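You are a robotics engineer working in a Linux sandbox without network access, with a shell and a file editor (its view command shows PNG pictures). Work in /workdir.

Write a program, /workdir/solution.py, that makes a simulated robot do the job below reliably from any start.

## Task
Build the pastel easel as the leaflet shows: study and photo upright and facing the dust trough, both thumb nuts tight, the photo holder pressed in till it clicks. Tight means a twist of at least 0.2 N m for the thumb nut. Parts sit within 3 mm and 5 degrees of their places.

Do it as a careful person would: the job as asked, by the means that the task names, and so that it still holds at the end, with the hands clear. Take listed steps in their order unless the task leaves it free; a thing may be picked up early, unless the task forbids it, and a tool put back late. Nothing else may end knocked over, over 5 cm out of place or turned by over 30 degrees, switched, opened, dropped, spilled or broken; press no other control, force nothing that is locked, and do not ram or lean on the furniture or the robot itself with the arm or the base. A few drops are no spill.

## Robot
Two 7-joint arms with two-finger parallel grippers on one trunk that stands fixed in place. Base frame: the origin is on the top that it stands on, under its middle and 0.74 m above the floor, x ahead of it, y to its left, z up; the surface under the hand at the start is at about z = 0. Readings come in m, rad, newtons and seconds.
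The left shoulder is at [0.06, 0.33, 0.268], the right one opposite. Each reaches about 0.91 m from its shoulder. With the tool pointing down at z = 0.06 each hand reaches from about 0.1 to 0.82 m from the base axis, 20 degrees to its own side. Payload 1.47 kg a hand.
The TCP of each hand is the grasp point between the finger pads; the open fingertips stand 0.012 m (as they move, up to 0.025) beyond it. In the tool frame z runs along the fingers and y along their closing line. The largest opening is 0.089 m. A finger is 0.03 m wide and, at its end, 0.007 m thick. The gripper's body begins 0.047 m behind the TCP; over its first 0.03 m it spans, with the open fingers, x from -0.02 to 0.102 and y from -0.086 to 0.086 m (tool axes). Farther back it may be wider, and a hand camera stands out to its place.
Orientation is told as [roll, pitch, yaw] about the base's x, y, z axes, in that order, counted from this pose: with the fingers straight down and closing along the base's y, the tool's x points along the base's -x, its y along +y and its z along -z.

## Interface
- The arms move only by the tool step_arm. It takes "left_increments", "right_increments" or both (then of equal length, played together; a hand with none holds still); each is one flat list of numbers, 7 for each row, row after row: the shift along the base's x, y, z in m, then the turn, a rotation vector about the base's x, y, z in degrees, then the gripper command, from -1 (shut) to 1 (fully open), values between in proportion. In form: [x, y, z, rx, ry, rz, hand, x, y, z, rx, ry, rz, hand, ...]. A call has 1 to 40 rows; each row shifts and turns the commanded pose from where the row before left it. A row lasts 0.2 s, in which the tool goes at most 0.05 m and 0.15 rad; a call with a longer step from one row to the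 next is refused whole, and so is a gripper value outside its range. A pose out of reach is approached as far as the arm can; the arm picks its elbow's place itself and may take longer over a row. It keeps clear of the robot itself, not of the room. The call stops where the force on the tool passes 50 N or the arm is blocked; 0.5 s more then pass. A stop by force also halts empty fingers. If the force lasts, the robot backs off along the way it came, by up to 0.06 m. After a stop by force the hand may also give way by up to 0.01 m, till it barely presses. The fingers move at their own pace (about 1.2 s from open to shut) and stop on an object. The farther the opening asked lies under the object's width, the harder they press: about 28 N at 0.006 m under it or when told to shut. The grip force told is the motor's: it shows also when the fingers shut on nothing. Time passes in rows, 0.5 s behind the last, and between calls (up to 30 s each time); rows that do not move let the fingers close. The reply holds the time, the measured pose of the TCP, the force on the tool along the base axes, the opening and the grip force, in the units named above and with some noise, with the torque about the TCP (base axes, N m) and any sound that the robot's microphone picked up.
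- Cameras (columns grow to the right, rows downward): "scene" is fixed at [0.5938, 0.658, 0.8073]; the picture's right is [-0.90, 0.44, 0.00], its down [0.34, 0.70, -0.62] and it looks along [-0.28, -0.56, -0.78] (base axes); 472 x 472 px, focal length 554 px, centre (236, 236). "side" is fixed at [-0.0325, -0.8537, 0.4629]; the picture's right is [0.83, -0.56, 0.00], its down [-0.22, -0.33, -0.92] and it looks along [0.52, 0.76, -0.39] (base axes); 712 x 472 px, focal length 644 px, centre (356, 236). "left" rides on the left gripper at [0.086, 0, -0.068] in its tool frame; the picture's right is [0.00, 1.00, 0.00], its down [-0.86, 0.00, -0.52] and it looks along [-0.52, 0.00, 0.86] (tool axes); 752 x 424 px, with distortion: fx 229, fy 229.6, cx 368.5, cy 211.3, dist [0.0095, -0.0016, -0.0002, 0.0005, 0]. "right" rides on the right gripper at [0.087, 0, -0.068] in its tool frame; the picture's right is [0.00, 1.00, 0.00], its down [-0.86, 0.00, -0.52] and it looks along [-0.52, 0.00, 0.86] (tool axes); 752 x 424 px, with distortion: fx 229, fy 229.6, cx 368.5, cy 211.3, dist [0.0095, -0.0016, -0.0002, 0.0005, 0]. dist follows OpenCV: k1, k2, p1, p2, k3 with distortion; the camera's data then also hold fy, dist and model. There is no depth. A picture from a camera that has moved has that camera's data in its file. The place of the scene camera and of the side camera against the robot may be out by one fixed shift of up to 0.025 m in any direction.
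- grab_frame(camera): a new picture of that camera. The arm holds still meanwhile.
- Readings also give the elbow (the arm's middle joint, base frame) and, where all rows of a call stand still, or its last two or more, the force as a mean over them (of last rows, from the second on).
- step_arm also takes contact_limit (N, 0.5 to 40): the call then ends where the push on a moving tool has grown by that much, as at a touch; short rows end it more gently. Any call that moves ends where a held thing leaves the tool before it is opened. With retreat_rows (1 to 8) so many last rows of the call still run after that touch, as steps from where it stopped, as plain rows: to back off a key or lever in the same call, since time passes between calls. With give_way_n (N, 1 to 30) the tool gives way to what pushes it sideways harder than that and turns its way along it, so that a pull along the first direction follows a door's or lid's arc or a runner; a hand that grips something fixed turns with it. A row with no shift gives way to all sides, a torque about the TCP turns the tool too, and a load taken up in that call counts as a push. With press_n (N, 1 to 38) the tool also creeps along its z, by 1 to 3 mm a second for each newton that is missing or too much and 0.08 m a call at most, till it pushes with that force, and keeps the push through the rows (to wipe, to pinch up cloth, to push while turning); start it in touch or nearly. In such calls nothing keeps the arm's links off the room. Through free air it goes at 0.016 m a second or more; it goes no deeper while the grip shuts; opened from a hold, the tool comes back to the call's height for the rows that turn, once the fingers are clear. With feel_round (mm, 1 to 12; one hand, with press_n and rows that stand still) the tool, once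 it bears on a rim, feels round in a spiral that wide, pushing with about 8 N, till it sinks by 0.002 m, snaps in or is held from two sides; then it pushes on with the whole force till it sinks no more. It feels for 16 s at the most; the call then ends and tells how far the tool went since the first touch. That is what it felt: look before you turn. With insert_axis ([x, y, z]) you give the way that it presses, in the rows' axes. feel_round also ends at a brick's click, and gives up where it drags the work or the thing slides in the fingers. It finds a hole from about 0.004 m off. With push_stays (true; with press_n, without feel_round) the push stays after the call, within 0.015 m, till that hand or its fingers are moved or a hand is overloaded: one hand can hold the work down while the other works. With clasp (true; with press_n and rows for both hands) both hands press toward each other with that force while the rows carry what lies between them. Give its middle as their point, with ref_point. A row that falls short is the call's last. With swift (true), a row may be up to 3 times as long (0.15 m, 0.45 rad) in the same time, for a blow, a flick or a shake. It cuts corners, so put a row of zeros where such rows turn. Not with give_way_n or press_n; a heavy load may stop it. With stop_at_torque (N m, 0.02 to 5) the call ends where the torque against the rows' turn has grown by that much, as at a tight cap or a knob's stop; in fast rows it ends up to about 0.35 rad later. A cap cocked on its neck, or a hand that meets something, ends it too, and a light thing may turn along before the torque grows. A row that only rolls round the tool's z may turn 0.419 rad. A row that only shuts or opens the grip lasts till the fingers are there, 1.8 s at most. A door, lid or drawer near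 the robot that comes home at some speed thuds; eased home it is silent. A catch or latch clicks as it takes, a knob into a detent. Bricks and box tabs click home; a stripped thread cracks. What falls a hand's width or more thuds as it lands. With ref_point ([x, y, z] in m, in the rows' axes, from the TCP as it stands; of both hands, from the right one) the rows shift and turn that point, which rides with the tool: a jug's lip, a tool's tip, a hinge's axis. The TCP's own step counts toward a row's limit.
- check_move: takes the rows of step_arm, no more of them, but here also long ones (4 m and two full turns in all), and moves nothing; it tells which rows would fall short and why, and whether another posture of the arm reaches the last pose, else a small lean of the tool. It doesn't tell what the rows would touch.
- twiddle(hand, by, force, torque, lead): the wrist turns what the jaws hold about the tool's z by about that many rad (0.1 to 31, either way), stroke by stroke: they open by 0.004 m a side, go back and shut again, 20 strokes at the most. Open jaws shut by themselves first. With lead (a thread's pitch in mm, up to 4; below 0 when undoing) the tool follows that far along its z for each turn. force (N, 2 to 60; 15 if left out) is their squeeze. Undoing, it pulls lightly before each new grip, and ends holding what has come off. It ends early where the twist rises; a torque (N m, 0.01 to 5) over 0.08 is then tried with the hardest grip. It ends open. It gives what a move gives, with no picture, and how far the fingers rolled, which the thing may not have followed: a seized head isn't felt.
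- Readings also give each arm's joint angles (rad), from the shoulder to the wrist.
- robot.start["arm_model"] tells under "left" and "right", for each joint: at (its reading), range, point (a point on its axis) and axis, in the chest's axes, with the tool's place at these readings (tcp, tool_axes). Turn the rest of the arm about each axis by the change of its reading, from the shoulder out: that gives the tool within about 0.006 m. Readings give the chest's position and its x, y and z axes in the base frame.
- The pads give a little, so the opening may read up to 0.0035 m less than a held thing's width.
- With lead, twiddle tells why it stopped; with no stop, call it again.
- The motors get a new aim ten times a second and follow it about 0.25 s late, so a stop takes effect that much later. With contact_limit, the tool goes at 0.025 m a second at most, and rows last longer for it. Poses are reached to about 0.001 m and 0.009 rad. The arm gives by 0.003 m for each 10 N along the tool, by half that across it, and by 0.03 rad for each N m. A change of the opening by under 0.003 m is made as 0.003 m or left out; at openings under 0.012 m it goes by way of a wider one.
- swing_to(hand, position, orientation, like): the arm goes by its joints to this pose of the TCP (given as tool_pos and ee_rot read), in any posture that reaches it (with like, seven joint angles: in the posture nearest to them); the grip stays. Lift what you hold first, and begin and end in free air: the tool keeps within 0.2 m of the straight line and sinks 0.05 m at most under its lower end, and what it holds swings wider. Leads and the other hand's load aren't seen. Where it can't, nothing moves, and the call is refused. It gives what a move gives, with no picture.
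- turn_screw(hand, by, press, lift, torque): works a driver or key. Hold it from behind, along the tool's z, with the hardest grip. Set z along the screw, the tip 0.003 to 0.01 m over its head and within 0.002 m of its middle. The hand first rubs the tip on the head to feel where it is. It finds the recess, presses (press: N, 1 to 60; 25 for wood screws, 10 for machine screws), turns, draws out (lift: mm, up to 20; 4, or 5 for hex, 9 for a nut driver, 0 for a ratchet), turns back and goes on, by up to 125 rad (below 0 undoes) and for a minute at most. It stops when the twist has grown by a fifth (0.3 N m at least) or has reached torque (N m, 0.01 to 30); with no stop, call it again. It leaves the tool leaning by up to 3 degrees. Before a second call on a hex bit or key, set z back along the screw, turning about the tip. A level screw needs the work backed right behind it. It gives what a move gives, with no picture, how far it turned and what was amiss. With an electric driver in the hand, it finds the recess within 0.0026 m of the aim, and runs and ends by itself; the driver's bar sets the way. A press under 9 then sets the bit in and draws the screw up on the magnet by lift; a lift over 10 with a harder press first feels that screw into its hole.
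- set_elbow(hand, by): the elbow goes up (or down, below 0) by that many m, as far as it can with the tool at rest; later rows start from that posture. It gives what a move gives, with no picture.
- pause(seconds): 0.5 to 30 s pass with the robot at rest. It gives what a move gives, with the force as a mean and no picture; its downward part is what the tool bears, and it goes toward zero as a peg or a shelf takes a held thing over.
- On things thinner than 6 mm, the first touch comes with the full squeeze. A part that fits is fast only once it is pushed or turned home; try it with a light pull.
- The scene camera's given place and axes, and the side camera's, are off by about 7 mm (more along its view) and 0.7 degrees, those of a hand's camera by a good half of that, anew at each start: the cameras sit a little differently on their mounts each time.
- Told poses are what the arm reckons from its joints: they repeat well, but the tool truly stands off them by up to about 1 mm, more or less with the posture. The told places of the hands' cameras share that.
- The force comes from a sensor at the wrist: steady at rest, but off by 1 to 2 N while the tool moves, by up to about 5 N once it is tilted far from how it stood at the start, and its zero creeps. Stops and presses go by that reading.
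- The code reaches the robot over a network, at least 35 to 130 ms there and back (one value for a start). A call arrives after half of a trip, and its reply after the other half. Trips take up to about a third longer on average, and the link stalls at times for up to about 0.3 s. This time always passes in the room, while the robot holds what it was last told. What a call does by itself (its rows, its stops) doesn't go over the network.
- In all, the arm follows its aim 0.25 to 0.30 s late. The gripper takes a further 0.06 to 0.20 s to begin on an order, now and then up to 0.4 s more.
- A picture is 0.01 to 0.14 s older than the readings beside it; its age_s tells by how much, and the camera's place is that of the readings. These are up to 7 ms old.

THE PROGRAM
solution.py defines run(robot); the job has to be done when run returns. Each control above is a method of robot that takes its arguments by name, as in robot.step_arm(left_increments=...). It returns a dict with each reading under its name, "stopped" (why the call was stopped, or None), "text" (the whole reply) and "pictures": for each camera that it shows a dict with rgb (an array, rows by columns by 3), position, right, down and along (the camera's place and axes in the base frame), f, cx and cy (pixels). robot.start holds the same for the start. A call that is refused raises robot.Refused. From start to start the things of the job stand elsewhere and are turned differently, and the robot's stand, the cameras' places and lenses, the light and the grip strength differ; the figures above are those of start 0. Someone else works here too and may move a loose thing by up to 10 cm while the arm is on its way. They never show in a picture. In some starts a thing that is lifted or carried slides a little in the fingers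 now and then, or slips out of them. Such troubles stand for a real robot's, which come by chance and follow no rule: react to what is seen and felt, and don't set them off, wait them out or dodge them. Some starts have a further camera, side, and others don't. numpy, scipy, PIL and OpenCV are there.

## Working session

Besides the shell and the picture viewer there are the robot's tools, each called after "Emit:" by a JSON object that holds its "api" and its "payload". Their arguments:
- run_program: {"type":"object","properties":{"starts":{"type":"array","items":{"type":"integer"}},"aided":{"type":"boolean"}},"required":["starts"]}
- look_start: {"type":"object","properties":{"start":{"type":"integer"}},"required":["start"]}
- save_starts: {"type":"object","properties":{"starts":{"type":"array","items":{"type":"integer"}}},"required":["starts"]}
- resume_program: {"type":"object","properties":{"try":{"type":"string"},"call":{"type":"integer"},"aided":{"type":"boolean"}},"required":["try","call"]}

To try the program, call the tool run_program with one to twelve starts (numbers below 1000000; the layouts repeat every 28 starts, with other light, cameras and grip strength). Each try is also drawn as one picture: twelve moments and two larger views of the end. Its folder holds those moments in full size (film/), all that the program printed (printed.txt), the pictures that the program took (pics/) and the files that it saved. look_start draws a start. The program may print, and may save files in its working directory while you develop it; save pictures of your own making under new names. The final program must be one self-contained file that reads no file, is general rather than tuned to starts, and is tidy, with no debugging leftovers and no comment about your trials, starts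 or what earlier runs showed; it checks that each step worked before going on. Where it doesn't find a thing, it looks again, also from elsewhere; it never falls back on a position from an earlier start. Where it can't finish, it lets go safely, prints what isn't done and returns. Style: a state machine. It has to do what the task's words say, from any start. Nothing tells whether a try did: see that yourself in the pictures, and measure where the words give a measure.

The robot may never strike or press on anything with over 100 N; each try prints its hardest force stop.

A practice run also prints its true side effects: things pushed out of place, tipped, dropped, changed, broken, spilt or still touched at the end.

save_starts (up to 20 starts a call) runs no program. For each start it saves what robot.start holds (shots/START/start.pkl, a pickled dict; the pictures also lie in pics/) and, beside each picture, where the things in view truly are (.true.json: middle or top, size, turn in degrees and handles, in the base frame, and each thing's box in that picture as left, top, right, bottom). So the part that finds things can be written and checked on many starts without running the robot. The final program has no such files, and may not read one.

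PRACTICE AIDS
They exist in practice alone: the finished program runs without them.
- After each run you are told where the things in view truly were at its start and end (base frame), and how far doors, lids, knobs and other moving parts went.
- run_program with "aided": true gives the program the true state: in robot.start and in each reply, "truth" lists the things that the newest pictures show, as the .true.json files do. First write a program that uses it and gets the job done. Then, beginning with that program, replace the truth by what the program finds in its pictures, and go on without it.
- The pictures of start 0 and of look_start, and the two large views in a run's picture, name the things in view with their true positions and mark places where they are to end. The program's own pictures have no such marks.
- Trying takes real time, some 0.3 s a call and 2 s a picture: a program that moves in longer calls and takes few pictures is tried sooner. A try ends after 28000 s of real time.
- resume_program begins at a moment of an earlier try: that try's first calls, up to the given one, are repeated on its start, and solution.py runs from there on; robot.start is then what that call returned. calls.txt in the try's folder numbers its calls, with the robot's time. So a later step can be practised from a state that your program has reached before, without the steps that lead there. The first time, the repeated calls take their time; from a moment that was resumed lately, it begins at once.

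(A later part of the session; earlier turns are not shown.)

```bash
cd /workdir && sed -n 178,415p src/h_job.py
```

```text
        """The part's seats that no part of its kind sits in, with their numbers."""
        twins = [where for name, where in self.where.items() if name != step.part and SHAPES[name] is SHAPES[step.part]]
        return [(k, seat) for k, seat in enumerate(step.seats(self.where)) if all(apart(seat, twin)[0] > 0.02 for twin in twins)]

    def best_plan(self, step, where, good=0.0):
        """The hand, the grip and the seat with the most room round them, for a part that lies at where."""
        scene, name, seats = self.scene, step.part, self.free_seats(step)
        options, known = [], {}
        for grip in step.grips:
            hand, pick = hand_shape(round(grip.opening / MM)), where @ grip.tool
            cost = grip.cost + scene.crowding(hand, straight(raised(pick, 0.2), pick), [name]) if pick[2, 2] < -0.4 else math.inf
            cost += 5 * sum(apart(pick, missed)[0] < 0.012 and apart(pick, missed)[1] < 20 * DEG for missed in self.missed)
            for k, seat in seats if cost < math.inf else ():
                way = way_in(step, grip, seat)
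                key = (np.round(way[-1], 3) + 0.0).tobytes()
                if key not in known:
                    known[key] = scene.crowding(hand, way, [name])
                options += [(cost + known[key] + 20 * max(0, 0.02 - arm.sign * pick[1, 3]), Plan(arm, grip, k), way)
                            for arm in self.rig.arms]
        best, skyline, fetches = Plan(None, None, 0), scene.skyline(), {}
        for cost, option, way in sorted(options, key=lambda option: option[0]):
            if cost < best.cost - 0.3 and best.cost > good and option.key not in self.banned:
                arm, pick = option.arm, where @ option.grip.tool
                if option.key[:2] not in fetches:
                    fetches[option.key[:2]] = next(routes(arm, arm.aim, arm.joints, pick, skyline), None)
                option.cost = cost + self.strain(arm, fetches[option.key[:2]], way, skyline, Load(name, inv(option.grip.tool)))
                best = min(best, option, key=lambda plan: plan.cost)
        return best

    def strain(self, arm, fetch, way, skyline, load):
        """A cost for the postures of an arm that fetches a part and takes it along a way in."""
        carry = fetch and next(routes(arm, fetch[0][-1], fetch[1], way[0], skyline, load), None)
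        enter = carry and arm.chain.follow(carry[1], way)
        if not enter:
            return math.inf
        return (len(fetch[0]) + len(carry[0])) / 200 + sum(
            arm.chain.cramp(joints) + self.scene.forearm_crowding(arm.chain.forearm(joints))
            for joints in (fetch[1], carry[1], enter[-1]))

    def step_aside(self):
        """A step that sets the next part down on a free patch of the table, lying so that it is easy to take."""
        where, shape = self.where[self.step.part], SHAPES[self.step.part]
        middle = apply(where, shape.middle)
        lying = shift(-middle[0], -middle[1], -apply(where, shape.coarse)[:, 2].min()) @ where
        spots = []
        for x, y in itertools.islice(self.scene.free_patches(shape.radius, middle), 3):
            turned = (shift(x, y) @ turn(Z, yaw * DEG) @ lying for yaw in (0, 180, 90, 270, 45, 225, 135, 315))
            spots += itertools.islice((spot for spot in turned if self.best_plan(self.step, spot, 3).cost < 3), 2)
        return Step(self.step.part, lambda _: spots, table_grips(shape, where), 0)

    def feasible(self, pick):
        """Asks the robot whether it can take the part and bring it to its seat."""
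        arm, grip = self.arm, self.choice.grip
        way, down = way_in(self.step, grip, self.seat), arm.chain.follow(arm.joints, [pick])
        carries = routes(arm, pick, down[0], way[0], self.scene.skyline(), Load(self.step.part, inv(grip.tool))) if down else ()
        return any(arm.can_follow([pick] + carry + way) for carry, _ in carries)

    # ---- looking

    def survey(self):
        """Finds the kit's things, and whatever else stands on the table."""
        views = self.sweep()
        if not self.locate('base', views):
            raise Lost('the base is not to be seen')
        self.scene.map_clutter(views)
        for arm in reversed(self.rig.arms):
            self.calibrate(arm)
        if not self.locate('stand', views):
            raise Lost('the stand is not to be seen')
        for name in (*BATTENS, 'rest', 'holder'):
            self.locate(name, views)
        self.scene.map_clutter(views)
        self.surveyed = True
        self.begin_step()
        return State.PLAN

    def sweep(self):
        """Pictures of the whole table, from both hands; after each setback they look another way."""
        views, aside = [], (0, 20, -20)[len(self.setbacks) % 3]
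        for arm in self.rig.arms:
            arm.grip = 1.0
            arm.go(raised(arm.aim, max(0, 0.33 - arm.aim[2, 3])), still=0)
        self.active = self.active or self.rig.right
        for arm in self.rig.arms:
            for x, y, yaw in SURVEY:
                with contextlib.suppress(NoWay):
                    self.travel(arm, self.aloft(hand_pose((x, arm.sign * y, 0.33), arm.sign * (yaw + aside) * DEG)))
                    views.append(arm.look())
        self.show('survey', [], views)
        self.scene.tables.update(table_tones(views))
        return views

    def look_round(self, arm, point, height):
        """Pictures of a place from three sides."""
        views, bearing = [], arm.chain.polar(shift(*point))[0]
        for angle in (60, 180, 300):
            for x, aside in itertools.product((point[0], max(point[0], 0.3)), (0, -30, 30)):
                with contextlib.suppress(NoWay):
                    self.travel(arm, self.aloft(hand_pose((x, point[1], height), bearing + arm.sign * (angle + aside) * DEG)))
                    views.append(arm.look())
                    break
        return views

    def calibrate(self, arm):
        """Finds how the hand's camera sits, from three looks at the base."""
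        views = self.look_round(arm, self.where['base'][:3, 3], 0.235)
        body = loose(BASE, self.where['base'], (8, 8, 0.02, 0.01, 0.01, 2))
        fit([body], views, self.scene.bodies(['base']), (14, 14, 12, 10, 8, 6, 5, 4, 3, 2, 2, 2), calibrate=True)
        self.show('cal', [body], views)
        if len(views) < 2 or not body.seen:
            arm.mount.offset = np.zeros(6)
            raise Setback(f'the {arm.side} camera does not show the base')
        self.where['base'] = body.pose

    def locate(self, name, views, guesses=(), **window):
        """Looks for a thing in pictures, and believes in it if they show it clearly."""
        bodies = self.scene.find(name, views, guesses, **window)
        self.found(name, bodies, views)
        if bodies[name].seen:
            self.where.update((other, body.pose) for other, body in bodies.items())
        return bodies[name].seen

    def search(self):
        """Looks for the part, or with the part in hand for the base: first where it was last, then all over the table."""
        holding = self.active and self.active.load
        name = 'base' if holding else self.step.part
        guesses = [where for where in (self.where.get(name), None if holding else self.origin) if where is not None]
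        if guesses and self.active:
            point = apply(guesses[0], SHAPES[name].middle)
            self.active.grip = -1.0 if holding else 1.0
            views = self.look_round(self.active, point, 0.29)
            if views and self.relocate(name, views, guesses, corners=point[:2] + [[-0.2], [0.2]], pitch=2 * MM):
                return State.AIM if holding else State.PLAN
        if not holding:
            views = self.sweep()
            if self.relocate(name, views, guesses):
                self.scene.map_clutter(views)
                return State.PLAN
        raise Lost(f'the {name} is not to be seen')

    def relocate(self, name, views, guesses, **window):
        """Finds a thing anew, after the base and the stand if the pictures show that those have moved."""
        for carrier, riders in self.scene.riders.items():
            bodies = self.scene.assembly(carrier, self.where[carrier], (3, 3, 0.02, 0.01, 0.01, 2), 0.1)
            best_fit([bodies], views, self.scene.bodies(bodies))
            if bodies[carrier].evidence.sum() < -10 and self.locate(carrier, views, **window) and name in riders:
                return True
        if name != 'base':
            self.scene.take(name)
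            guesses = guesses + [seat for _, seat in self.free_seats(self.step)]
        return self.locate(name, views, guesses, **window)

    def refine(self, bodies, views, others=(), reaches=(5, 4, 3, 3, 2, 2)):
        """Fits named bodies to pictures, and believes the result."""
        fit(list(bodies.values()), views, self.scene.bodies(bodies) + list(others), reaches)
        self.show(' '.join(bodies), list(bodies.values()), views)
        self.where.update((name, body.pose) for name, body in bodies.items())
        return bodies

    def easel(self, play):
        return self.scene.assembly('base', self.where['base'], (2, 2, 1, 0.15, 0.15, 1), play)

    def ways_slid(self, views):
        """The ways in which the part may have slid down and turned between the fingers: as amounts,
        as its poses in the hand, and how well the pictures suit each."""
        load, down = self.arm.load, -views[-1].tool[2, :3]
        shape, tip = SHAPES[load.name], fingertip(load.width)
        pads = shift(z=tip / 2) @ turn(Y, math.atan2(down[0], down[2]))
        deep = min(45, (tip - apply(load.taken, shape.coarse)[:, 2].min()) / MM)
        amounts, moves = slides(pads, np.arange(-2.4, 2.5, 0.8), np.arange(-1.6, deep, 0.8), np.arange(-20, 20.1, 0.5))
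        scores = np.mean([scan(Body(shape, load.taken, held=True), view, moves @ load.taken) for view in views], 0)
        return amounts, moves @ load.taken, scores - 0.004 * amounts[:, 0] ** 2 - 0.002 * np.abs(amounts[:, 2])

    def has_slid(self, views):
        """Whether the pictures show clearly that the part has slid; it takes more each time."""
        amounts, _, scores = self.ways_slid(views)
        gain = scores.max() - scores[(np.abs(amounts[:, 1:]) < (1.7, 1.1)).all(1)].max()
        self.note('   slide', amounts[scores.argmax()], f'gain {gain:.2f} of {scores.max():.2f}', 'SLID' * int(gain > 0.07 * (1 + self.regrips)))
        return gain > 0.07 * (1 + self.regrips)

    def held(self, view):
        """The part in the hand, fitted to a picture."""
        load = self.arm.load
        play = Freedom((0.5, 0.3, 0.4, 0.2, 0.25, 0.2), shift(z=fingertip(load.width) / 2))
        part = Body(SHAPES[load.name], load.taken, play, held=True)
        fit([part], [view], reaches=(3, 3, 2, 2))
        self.show(load.name, [part], [view])
        return part

    # ---- taking a part

    def approach(self):
        """Looks at the part from two sides, the second time from right over the grip."""
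        arm, name = self.arm, self.step.part
        shape, pick = SHAPES[name], self.where[name] @ self.choice.grip.tool
        middle = apply(self.where[name], shape.middle)
        out = (middle - arm.chain.shoulder)[:2]
        x, y = arm.chain.shoulder[:2] + unit(out) * max(norm(out), 0.22)
        yaw = arm.chain.polar(pick)[3]
        arm.grip = 1.0
        views = []
        with contextlib.suppress(NoWay):
            self.travel(arm, *(self.aloft(hand_pose((x, y, pick[2, 3] + 0.09), yaw + s * 90 * DEG)) for s in (-1, 1)))
            views.append(arm.look())
        self.travel(arm, self.aloft(raised(pick, 0.05)))
        views.append(arm.look())
        in_stand = name in self.scene.riders['stand']
        if name in BATTENS:
            free = loose(shape, self.where[name], (3, 3, 3, 0.05, 2.5, 3))
            fit([free], views, self.scene.bodies([name]), (7, 5, 4, 3, 2, 2))
            self.note('   pitch', round(free.pose[2, 0] / DEG, 2))
            if abs(free.pose[2, 0]) > 1.1 * DEG:
                self.where[name] = free.pose
        elif not in_stand:
            self.locate(name, views, [self.where[name]], corners=middle[:2] + [[-0.08], [0.08]], pitch=2 * MM)
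            if not arm.near(raised(self.where[name] @ self.choice.grip.tool, arm.aim[2, 3] - pick[2, 3]), 0.02):
                return State.PLAN
        body = loose(shape, self.where[name], (3, 3, 0.5, 1.5, 1.5, 3)) if in_stand else resting(shape, self.where[name])
        self.refine({name: body}, views, reaches=(7, 5, 4, 3, 2, 2))
        if body.gone or not body.seen:
            raise Lost(f'the {name} is not where it was')
        return State.GRASP

    def grasp(self):
        arm, grip, name = self.arm, self.choice.grip, self.step.part
        pick = self.where[name] @ grip.tool
        if not self.feasible(pick):
            self.note('BANNED')
            self.banned.add(self.choice.key)
            return State.PLAN
        arm.set_gap(grip.opening)
        arm.go(raised(pick, arm.aim[2, 3] - pick[2, 3]), still=0)
        self.missed.append(pick)
        arm.go(pick, pace=0.005, contact_limit=6)
        self.origin = self.where[name]
        self.clamp()
        if arm.move(raised(arm.aim, 0.03), pace=0.005, contact_limit=12):
            arm.try_to(pick, pace=0.005, contact_limit=20)
```

```bash
cd /workdir && cat src/f_scene.py src/b_parts.py dev.py
```

```text
# ---------------------------------------------------------------- what stands where

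SHAPES = {'base': BASE, 'stand': STAND, 'rest': REST, 'post 1': POST, 'post 2': POST, 'ledge': LEDGE, 'study': STUDY,
          'rail': RAIL, 'nut 1': NUT, 'nut 2': NUT, 'holder': HOLDER, 'photo': PHOTO, 'trough': TROUGH,
          'fork 1': FORK, 'fork 2': FORK, 'stick': STICK}
IN_STAND = {'post 1': at(-75, 5, 6), 'post 2': at(-15, 5, 6, 180), 'study': at(0, 74, 6), 'photo': at(58, 26, 14),
            'nut 1': at(30, -65, 26), 'nut 2': at(80, -65, 26), 'fork 1': at(-75, -60, 10), 'fork 2': at(-25, -60, 10)}
BATTENS = ('stick', 'trough', 'rail', 'ledge')
UPRIGHT, ON_SIDE, ON_END, UPSIDE_DOWN = np.eye(4), turn(X, 90 * DEG), turn(Y, 90 * DEG), turn(X, 180 * DEG)
ATTITUDES = {POST: [ON_SIDE @ at(0, 0, 0, yaw) for yaw in (0, 90, 180, 270)], FORK: [ON_SIDE, ON_END, UPRIGHT],
             HOLDER: [ON_SIDE, ON_END, UPRIGHT, UPSIDE_DOWN], NUT: [UPRIGHT, UPSIDE_DOWN], STUDY: [], PHOTO: []}
TRUNK = Shape([block((-120, 52), 104, (0, 110)), block((-120, 25), 70, (110, 800))], seen=False)
COLUMN = Shape([block(128, 76, (0, 20)), block(76, 128, (0, 20)), block(104, 104, (0, 330))], seen=False)
FOREARM_RADIUS = 0.055
HOVER = 0.045
CELL, CORNER, CELLS = 0.01, np.array([-0.3, -1.0]), (130, 200)


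def cells(points):
    """The cells of the table's grid that points lie over."""
    index = np.clip(((points[..., :2] - CORNER) / CELL).astype(int), 0, np.array(CELLS) - 1)
    return index[..., 0], index[..., 1]


def distance_between(a, where_a, b, where_b, most):
    """The distance between two shapes, or most where it is more than that."""
    b_in_a = inv(where_a) @ where_b
    if norm(apply(b_in_a, b.middle) - a.middle) > a.radius + b.radius + most:
        return most
    for shape, points in ((a, apply(b_in_a, b.wire)), (b, apply(inv(b_in_a), a.coarse))):
        points = points[((points > shape.lo - most) & (points < shape.hi + most)).all(1)]
        if len(points):
            most = min(most, shape.distance(points).min())
    return most


def tipped(shape, where, angle):
    """A lying shape's pose with one end raised."""
    middle = shift(*apply(where, shape.middle))
    length = where[:3, np.argmax(shape.hi - shape.lo)]
    return middle @ turn(np.cross(Z, length), angle) @ inv(middle) @ where


def look_alikes(shape, where):
    """Poses that are easily taken for that of a lying shape: end for end, or propped on something low."""
    middle, rise = shift(*apply(where, shape.hull[0].mean(0))), 6.5 * MM
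    props = [raised(turn(axis, rise / shape.radius), rise) for axis in itertools.product((-1, 0, 1), (-1, 0, 1), [0])]
    return [middle @ change @ inv(middle) @ where for change in [turn(Z, math.pi)] + props]


def flat(shape, where):
    """Whether a shape lies level on the table, or on the battens' rest."""
    lowest = apply(where, shape.coarse)[:, 2].min() / MM
    return np.abs(where[2, :3]).max() > math.cos(0.3 * DEG) and min(abs(lowest), abs(lowest - REST_TOP)) < 0.3


def resting(shape, where):
    """A body that may shift and turn on what it lies flat on; one that does not lie flat may also rise and tilt,
    but for a roll that its shape would not show."""
    tilt = 8 if shape is HOLDER else 2.5
    roll = 0.05 if shape in (TROUGH, STICK) else tilt
    return loose(shape, where, (3, 3, 0.02, 0.01, 0.01, 3) if flat(shape, where) else (3, 3, 3, roll, tilt, 3))


class Scene:
    """Where the kit's things are believed to be, and how high other things stand on the table."""

    def __init__(self, rig):
        self.where, self.tables = {}, {}
        self.riders = {'base': [], 'stand': list(IN_STAND)}
        self.clutter, self.bare = np.zeros(CELLS), np.ones(CELLS, bool)
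        self.robot = [(TRUNK, np.eye(4))] + [(COLUMN, shift(*arm.chain.shoulder[:2])) for arm in rig.arms]

    def bodies(self, but=()):
        return [Body(SHAPES[name], where) for name, where in self.where.items() if name not in but]

    def take(self, name):
        """Takes a part out of the scene, and returns where it was."""
        for riders in self.riders.values():
            if name in riders:
                riders.remove(name)
        return self.where.pop(name, None)

    def assembly(self, name, place, spread, play):
        """The base or the stand at a place with the parts on it, as bodies that move as one,
        each with so much of its play."""
        whole = Freedom(spread, place)
        bodies = {name: Body(SHAPES[name], place, whole)}
        for rider in self.riders[name]:
            where = place @ (IN_STAND[rider] if name == 'stand' else inv(self.where[name]) @ self.where[rider])
            own = (0.4, 0.4, 0.2, 0.6, 0.6, 2) if SHAPES[rider] is POST else (1, 1, 0.5, 0.5, 0.5, 0.7)
            bodies[rider] = Body(SHAPES[rider], where, Freedom(np.array(own) * play, where), whole)
        return bodies

    def find(self, name, views, guesses=(), **window):
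        """Looks for a thing in pictures, and returns it as fitted bodies by name: the base and the stand with
        their parts. A part that has been handled may lie on any side, and on the table, the stand or the base."""
        shape, known = SHAPES[name], self.bodies([name, *self.riders.get(name, ())])
        attitudes = ATTITUDES.get(shape, [UPRIGHT])
        floors = [REST_TOP / 2] if name in BATTENS else [0] + [STAND_TOP + 2] * bool(guesses)
        lyings = [lying(shape, attitude, floor * MM) for attitude in attitudes for floor in floors]
        places = Chart(views, known, self.tables, **window).candidates(shape, lyings, 2 + len(lyings) // 2) if lyings else []
        if name in self.riders:
            groups = [self.assembly(name, place @ at(0, 0, 0, yaw), (4, 4, 0.02, 0.01, 0.01, 2), 0.1)
                      for place in places for yaw in (0, 180)]
            return best_fit(groups, views, known)
        if name in BATTENS:
            places = ([shift(z=side * REST_TOP / 2 * MM) @ place for place in places for side in (-1, 1)]
                      + [tipped(shape, place, pitch * DEG) for place in places for pitch in (0, -5, 5)])
        odds = [1.15 if flat(shape, place) else 1 for place in places] + [1.35] * len(guesses)
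        groups = [{name: resting(shape, place)} for place in places + list(guesses)]
        best_fit(groups, views, known)
        best = groups[np.argmax([group[name].evidence.sum() * odd for group, odd in zip(groups, odds)])]
        if guesses and lyings and name not in BATTENS and best[name].support < 0.62:
            rivals = [{name: resting(shape, place)} for place in look_alikes(shape, best[name].pose)]
            best_fit(rivals, views, known)
            best = max([best] + rivals, key=lambda group: group[name].support + 0.07 * (group is best))
        return best

    def map_clutter(self, views):
        """Notes how high unknown things stand. Table counts as bare only if nothing ever stood there,
        since the kit's things may hide others."""
        ground = lattice([CORNER, CORNER + CELL * np.array(CELLS)], CELL, 0.0)
        self.clutter, bare = clutter_heights(views, self.bodies(), self.tables, ground)
        self.bare &= bare & (self.skyline()[0] < 2 * MM)

    def solids(self, but=()):
        return [(body.shape, body.prior) for body in self.bodies(but)] + self.robot

    def crowding(self, shape, poses, but=()):
        """A cost for how close a shape comes to other things at these poses; infinite where it touches."""
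        gaps = [min(distance_between(shape, p, *solid, 0.02) for p in poses) for solid in self.solids(but)]
        points = np.concatenate([apply(p, shape.coarse) for p in poses])
        if min(*gaps, points[:, 2].min()) < 0.5 * MM:
            return math.inf
        cost = sum((1 - gap / 0.02) ** 2 for gap in gaps)
        for reach, penalty in ((1, 4.0), (3, 2.0)):
            cost += penalty * bool((points[:, 2] < maximum_filter(self.clutter, reach)[cells(points)]).any())
        return cost

    def forearm_crowding(self, balls):
        gaps = [shape.distance(apply(inv(where), balls)).min() - FOREARM_RADIUS
                for shape, where in self.solids()[:-len(self.robot)]]
        if min(gaps, default=1) < 0:
            return math.inf
        over = (balls[:, 2] - maximum_filter(self.clutter, 9)[cells(balls)]).min() - FOREARM_RADIUS
        return sum(max(0, 1 - gap / 0.03) ** 2 for gap in gaps) + 3.0 * (over < 0.01)

    def skyline(self):
        """The height of the highest thing in and round each cell: without the robot, which keeps its
        hands clear of itself, and with it."""
        heights, layers = self.clutter.copy(), []
        for solids in (self.solids()[:-len(self.robot)], self.robot):
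            for shape, where in solids:
                points = apply(where, shape.bulk)
                np.maximum.at(heights, cells(points), points[:, 2])
            layers.append(maximum_filter(heights, 5))
        return layers

    def free_patches(self, radius, near):
        """Places in easy reach that have bare table round them, those near a point first."""
        room = distance_transform_edt((self.skyline()[1] < 2 * MM) & cv2.medianBlur(np.uint8(self.bare), 5).astype(bool)) * CELL
        places = CORNER + (np.stack(np.indices(CELLS), -1) + 0.5) * CELL
        merit = np.minimum(room - radius, 0.05) - 0.06 * np.linalg.norm(places - near[:2], axis=-1)
        reachable = ((places > (0.22, -0.55)) & (places < (0.5, 0.55))).all(-1)
        merit[(room < radius) | ~reachable] = -1
        while merit.max() > -1:
            patch = places[np.unravel_index(merit.argmax(), CELLS)]
            merit[np.linalg.norm(places - patch, axis=-1) < 0.15] = -1
            yield patch


@dataclasses.dataclass
class Load:
    """A part in the hand: its pose in the tool's frame, the opening that holds it, and the pose it was taken in."""
    name: str
    where: np.ndarray
    width: float = 0.0
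    taken: np.ndarray = None


def clear_heights(poses, skyline, load=None):
    """For each pose of the tool: the height at which the open hand and its load, even if that has slid,
    pass over everything."""
    riders = [hand_shape(89).coarse] + ([apply(load.where, SHAPES[load.name].coarse)] if load else [])
    lacking = []
    for points, heights, margin in zip(riders, skyline, (0.02, HOVER)):
        swept = np.array([apply(p, points) for p in poses])
        lacking.append((np.maximum(heights[cells(swept)], BASE_TOP * MM) + margin - swept[..., 2]).max(1))
    return np.array([p[2, 3] for p in poses]) + np.max(lacking, 0)


def routes(arm, start, joints, goal, skyline, load=None):
    """Ways from start to goal that pass over everything, each with the joint angles at its end."""
    for arc in arm.chain.arcs(start, goal):
        needed = maximum_filter(clear_heights(arc, skyline, load), 3)
        needed = np.minimum(np.maximum.accumulate(needed), np.maximum.accumulate(needed[::-1])[::-1])
        way = [shift(z=max(0, z - p[2, 3])) @ p for p, z in zip(arc, needed)] + [goal]
        postures = arm.chain.follow(joints, way) if needed.max() < 0.55 else None
        if postures:
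            yield way, postures[-1]


# ---------------------------------------------------------------- the kit (mm; z up from each thing's foot)

def span(middle, width):
    return middle - width / 2, middle + width / 2


BASE_TOP, REST_TOP, STAND_TOP = 30, 12, 26
POST_X, FRAME_Y, FORK_X, FORK_Y, TROUGH_Y = 102, 35, 125, -55, -8
POST_FOOT, POST_TOP, STUD_TOP, RAIL_TOP, NUT_TRAVEL = 10, 179, 206, 193, 7

BASE = Shape([block(300, 160, (0, BASE_TOP))],
             [block(span(s * POST_X, 17), span(FRAME_Y, 19), (6, BASE_TOP)) for s in (-1, 1)]
             + [block(span(s * FORK_X, 11), span(FORK_Y, 19), (6, BASE_TOP)) for s in (-1, 1)]
             + [block(172, span(TROUGH_Y, 34), (25, BASE_TOP))])
POST = Shape([block(26, 28, (20, 169)), block(16, 18, (0, 20))], [block((6, 13), 6.2, (20, 169))], [(2, 169, 196, 2.9)])
LEDGE = Shape([block(177, 22, (0, 28)), block(190, 5, (0, 28))])
STUDY = Shape([block(190, 4.7, (0, 120))])
RAIL = Shape([block(244, 28, (0, 14))],
             [block(span(s * POST_X, 7.4), 7.4, (0, 14)) for s in (-1, 1)] + [block(10, 10, (0, 14))])
NUT = Shape(rods=[(2, 4.4, 14, 12.85), (2, 0, 4.4, 7)])
HOLDER = Shape([block(32, 16, (11, 33)), block(9, 9, (0, 11))], [block(32, 2.8, (18, 33))])
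PHOTO = Shape([block(87, 2.2, (0, 60))])
TROUGH = Shape([block(170, 32, (0, 22))])
FORK = Shape([block(16, 26, (16, 72)), block(10, 18, (0, 16))], [block(16, 14, (61, 72))])
STICK = Shape(rods=[(0, -140, 140, 6)])
STAND = Shape([block(214, 180, (0, STAND_TOP))], [block(span(60, 11), span(-17.5, 11), (10, STAND_TOP))])
REST = Shape([block(210, span(s * 55, 18), (0, REST_TOP)) for s in (-1, 1)])

ARM_ERROR = 0.4 * MM
EDGE_ERROR = 0.8
LEAST_SUPPORT = 0.38
CLEAR_SUPPORT = {BASE: 0.42, STUDY: 0.3, NUT: 0.35, PHOTO: 0.4, FORK: 0.45}
DOWN = pose(np.diag([-1.0, 1.0, -1.0]))
FULL_GAP = 0.0888
FINGER_HALF = 15.5


def fingertip(gap):
    """How far the fingertips stand beyond the TCP at an opening."""
    return -0.0301 + math.sqrt(0.055 ** 2 - (min(gap, FULL_GAP) / 2 - 0.0088) ** 2)


def both_sides(x, y, z):
    return [block(x, y, z), block(x, (-y[1], -y[0]), z)]


@functools.lru_cache(maxsize=None)
def finger_shape(gap_mm):
    """What the hand hides from its own camera (tool frame)."""
    g, tip = gap_mm / 2, fingertip(gap_mm * MM) / MM
    return Shape(both_sides(34, (g - 0.5, g + 10), (tip - 62, tip + 1.5))
                 + both_sides(30, (g + 2, g + 20), (tip - 62, tip - 22))
                 + both_sides(44, (g - 1, g + 44), (-100, tip - 48)) + [block(50, 120, (-100, -44))], seen=False)


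@functools.lru_cache(maxsize=None)
def hand_shape(gap_mm):
    """The room that the hand takes (tool frame): fingers, knuckles, body, wrist, and what is mounted on it."""
    g, tip = gap_mm / 2, fingertip(gap_mm * MM) / MM
    knuckle_y, knuckle_z = np.interp(gap_mm, (0, 31, 89), (53, 67, 87)), np.interp(gap_mm, (0, 31, 89), (-38, -42, -66))
    return Shape(both_sides(31, (g, g + 7), (tip - 12, tip)) + both_sides(31, (g, g + 14), (tip - 30, tip - 12))
                 + both_sides(31, (g, g + 22), (-50, tip - 30))
                 + both_sides(18, (g, (g + 22 + knuckle_y) / 2), (-80, tip - 40))
                 + both_sides(18, (g, knuckle_y), (knuckle_z - 20, knuckle_z + 10))
                 + [block((-24, 30), 106, (-85, -45)), block(72, 104, (-150, -85)), block(76, 110, (-182, -150)),
                    block(84, 84, (-290, -182)), block((-58, -30), 36, (-119, -80)),
                    block((72, 107), 30, (-96, -58)), block((35, 85), 12, (-126, -84))], seen=False)
"""dev helpers: truth -> poses, logging"""
import sys,os,time,pickle,traceback
sys.path.insert(0,'/workdir')
from easel import *
import easel
from dv import draw,fmt,fo,sheet
TN={'easel base':'base','grooved post':'post','hand rest fork':'fork','mounted sunset study':'study','ledge rail':'ledge','top rail':'rail','small photo card':'photo','dust trough':'trough','red hand rest stick':'stick','thumb nut':'nut','photo holder':'holder','grey batten rest':'rest','grey parts stand':'stand'}
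def truth_where(truth,stand=True):
    out={}
    for t in truth:
        n=TN.get(t['name'])
        if n is None: continue
        if n in('post','fork','nut'): n+=' 2' if n+' 1' in out else ' 1'
        sh=SHAPES[n];c=np.array(t['centre'])
        T=shift(*c)@turn(Z,t['yaw']*DEG)
        if n=='holder' and t['tilt']>60: T=T@turn(X,90*DEG)
        if n in('stand','rest'): T[2,3]=0;out[n]=T
        else: out[n]=T@shift(*-sh.middle)
    if 'stand' in out and stand:
        for n,T in IN_STAND.items(): out[n]=out['stand']@T
    return out
def truth_all(start):
    import json,glob
    seen={}
    for f in glob.glob(f'/workdir/shots/{start%28}/pics/*.true.json'):
        for t in json.load(open(f))['things']: seen[(t['name'],tuple(t['centre']))]=t
    return list(seen.values())
def fill(where):
    if 'stand' not in where:
        where['stand']=level(where['study'])@inv(IN_STAND['study']); where['stand'][2,3]=0
        for n,T in IN_STAND.items(): where[n]=where['stand']@T
    return where
def truth_clutter(truth):
    c=np.zeros(CELLS)
    for t in truth:
        if t['name'] in TN or 'size' not in t: continue
        sx,sy,sz=t['size'];g=np.stack(np.meshgrid(np.arange(-sx/2,sx/2+.004,.004),np.arange(-sy/2,sy/2+.004,.004),[0]),-1).reshape(-1,3)
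        P=apply(shift(*t['centre'])@turn(Z,t['yaw']*DEG),g);h=np.full(len(P),t['foot_top_z'][1])
        if 'leaflet' in t['name']:
            s=np.sign(turn(Z,t['yaw']*DEG)[:2,1]@np.array(t['centre'][:2])); h=h*np.clip((s*g[:,1]+sy/2)/0.09,0,1)
        np.maximum.at(c,cells(P),h)
    return c

np.set_printoptions(precision=3,suppress=True,linewidth=160)
class DevJob(Job):
    n=0;truth=None;calls=0;aided=False
    def __init__(self,robot):
        for side in ('left','right'): robot.start.setdefault('pictures',{}).setdefault(side,dict(right=X,down=Y,along=Z,position=[0,0,0]))
        Job.__init__(self,robot)
        self.truth=robot.start.get('truth');self.seen={}
        for name in ('step_arm','grab_frame','check_move','twiddle','pause','swing_to','set_elbow'):
            if hasattr(robot,name): setattr(robot,name,self.spy(name,getattr(robot,name)))
    def spy(self,name,f):
        def g(**k):
            self.calls+=1
            r=f(**k)
            if name=='grab_frame':
                self.truth=r.get('truth')
                for t in self.truth or []: self.seen[(t['name'],tuple(t['centre']))]=t
            if name=='check_move' and 'fall short' in r['text']: self.note('   check_move:',r['text'][:330].replace('\n',' '))
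            heard=[t for t in r['text'].split('\n') if 'heard' in t]
            if heard: self.note('   HEARD',heard)
            if r.get('stopped') and 'as much as was asked' not in r['stopped']: self.note('   STOPPED',r['stopped'])
            return r
        return g
    def note(self,*a):
        with open('log.txt','a') as f: print(f"[{self.rig.reading['time_s']:.0f}]",*a,file=f)
    def err(self,name,b,view):
        c=[t for t in self.truth or [] if TN.get(t['name'])==name.split()[0]]
        if not c: return ''
        w=b.world(view);m=apply(w,b.shape.middle);t=min(c,key=lambda t:norm(m-t['centre']))
        R=level(view.tool@DOWN@turn(Z,math.pi))[:3,:3] if view.tool is not None else np.eye(3)
        return f"err {np.round((m-t['centre'])@R/MM,1)} yaw {wrap(2*(heading(w)-t['yaw']*DEG))/2/DEG:.1f} tilt {math.acos(min(1,w[2,2]))/DEG:.1f}/{t['tilt']}"
    def show(self,tag,bodies,views):
        self.n+=1
        import re
        names=re.findall(r'[a-z]+(?: \d)?',tag) if tag!='cal' else ['base']
        self.note(f'  fit {self.n}',*[f'\n      {"*" if b.held else " "}{nm:7s} sup {b.support:.2f} n {b.tally[:,1].sum():3.0f} {np.round(b.tally[:,0]/np.maximum(b.tally[:,1],1),2) if 1<len(views)<4 else ""} off {np.round(fo(b.freedoms[0].offset),1)} {self.err(nm,b,views[-1])}' for nm,b in zip(names,bodies)])
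        os.makedirs('fits',exist_ok=True)
        pickle.dump((names,[(b.prior,b.pose,b.held) for b in bodies],dict(self.where),[(v.rgb.astype(np.uint8),v.told,v.focal,v.centre,v.dist,v.mount.offset,v.tool,v.gap) for v in views],self.truth),open(f'fits/{self.n:03d}.pkl','wb'))
    def miss(self,text):
        arm=self.active
        if not arm.load: return self.note('  ',text,arm.pose[:3,3],arm.force)
        rel=inv(self.seat@self.choice.grip.slant)@arm.pose@arm.load.where
        self.note('  ',text,np.round(rel[:3,3]/MM,1),np.round(rotvec(rel)/DEG,1),arm.force,arm.read('ft_torque'),arm.gap)
    def found(self,name,bodies,views):
        b=bodies[name];self.n+=1
        old,self.truth=self.truth,(list(self.seen.values()) if not self.surveyed else self.truth)
        self.note('  found',name,f'fit {self.n} sup {b.support:.2f} seen {b.seen}',fmt(b.pose),self.err(name,b,views[-1]));self.truth=old
        if self.surveyed:
            self.n-=1;self.show(' '.join(bodies),list(bodies.values()),views)
    def checked(self,name,body,place):
        rel=inv(place)@body.pose
        self.note('CHECK',name,round(body.support,2),np.round(rel[:3,3]/MM,1),np.round(rotvec(rel)/DEG,1))
    def report(self):
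        Job.report(self);self.note('REPORT',[s.part for s in self.steps])
    def enter(self,state):
        self.note('==',state.name,self.steps[0].part if self.steps else '','call',self.calls)
        os.makedirs('states',exist_ok=True)
        c=self.choice;sc=self.scene
        d=dict(state=state.name,steps=[s.part for s in self.steps],choice=c and (c.arm.side,c.grip,c.seat),riders=sc.riders,where=self.where,active=self.active and self.active.side,clutter=sc.clutter,bare=sc.bare,
               arms={a.side:(a.chain,a.mount,a.grip,a.load,a.aim) for a in self.rig.arms},eyes={a.side:a.eye for a in self.rig.arms},tables={a.side:sc.tables.get(a.mount) for a in self.rig.arms},joints={a.side:a.joints for a in self.rig.arms},setbacks=[str(s) for s in self.setbacks],origin=self.origin,regrips=self.regrips,calls=self.calls,n=self.n,time=self.rig.reading['time_s'])
        pickle.dump(d,open(f'states/{self.calls:04d}_{state.name}.pkl','wb'))
    def restore(self,f):
        d=pickle.load(open(f,'rb'));sc=self.scene;self.surveyed=True
        self.where.update(d['where']);self.active=d['active'] and getattr(self.rig,d['active']);sc.clutter=d['clutter']
        if 'riders' in d:
            for k in sc.riders: sc.riders[k][:]=d['riders'][k]
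            sc.bare=d['bare'];self.origin=d['origin'];self.regrips=d['regrips'];self.setbacks=[Setback(s) for s in d['setbacks']]
        self.steps=[s for s in STEPS if s.part in d['steps']];self.calls=d['calls'];self.n=d['n']
        if d['choice']: self.choice=Plan(getattr(self.rig,d['choice'][0]),*d['choice'][1:])
        for a in self.rig.arms: a.chain,a.mount,a.grip,a.load,a.aim=d['arms'][a.side]
        for a in self.rig.arms: a.eye=d.get('eyes',{}).get(a.side,a.eye)
        for a in self.rig.arms: sc.tables[a.mount]=d.get('tables',{}).get(a.side)
        self.saved=d
        return State[d['state']]
def main(robot,resume=None):
    job=DevJob(robot)
    try: job.run(job.restore(resume) if resume else State.SURVEY)
    except Exception:
        job.note('CRASH',traceback.format_exc());raise
```

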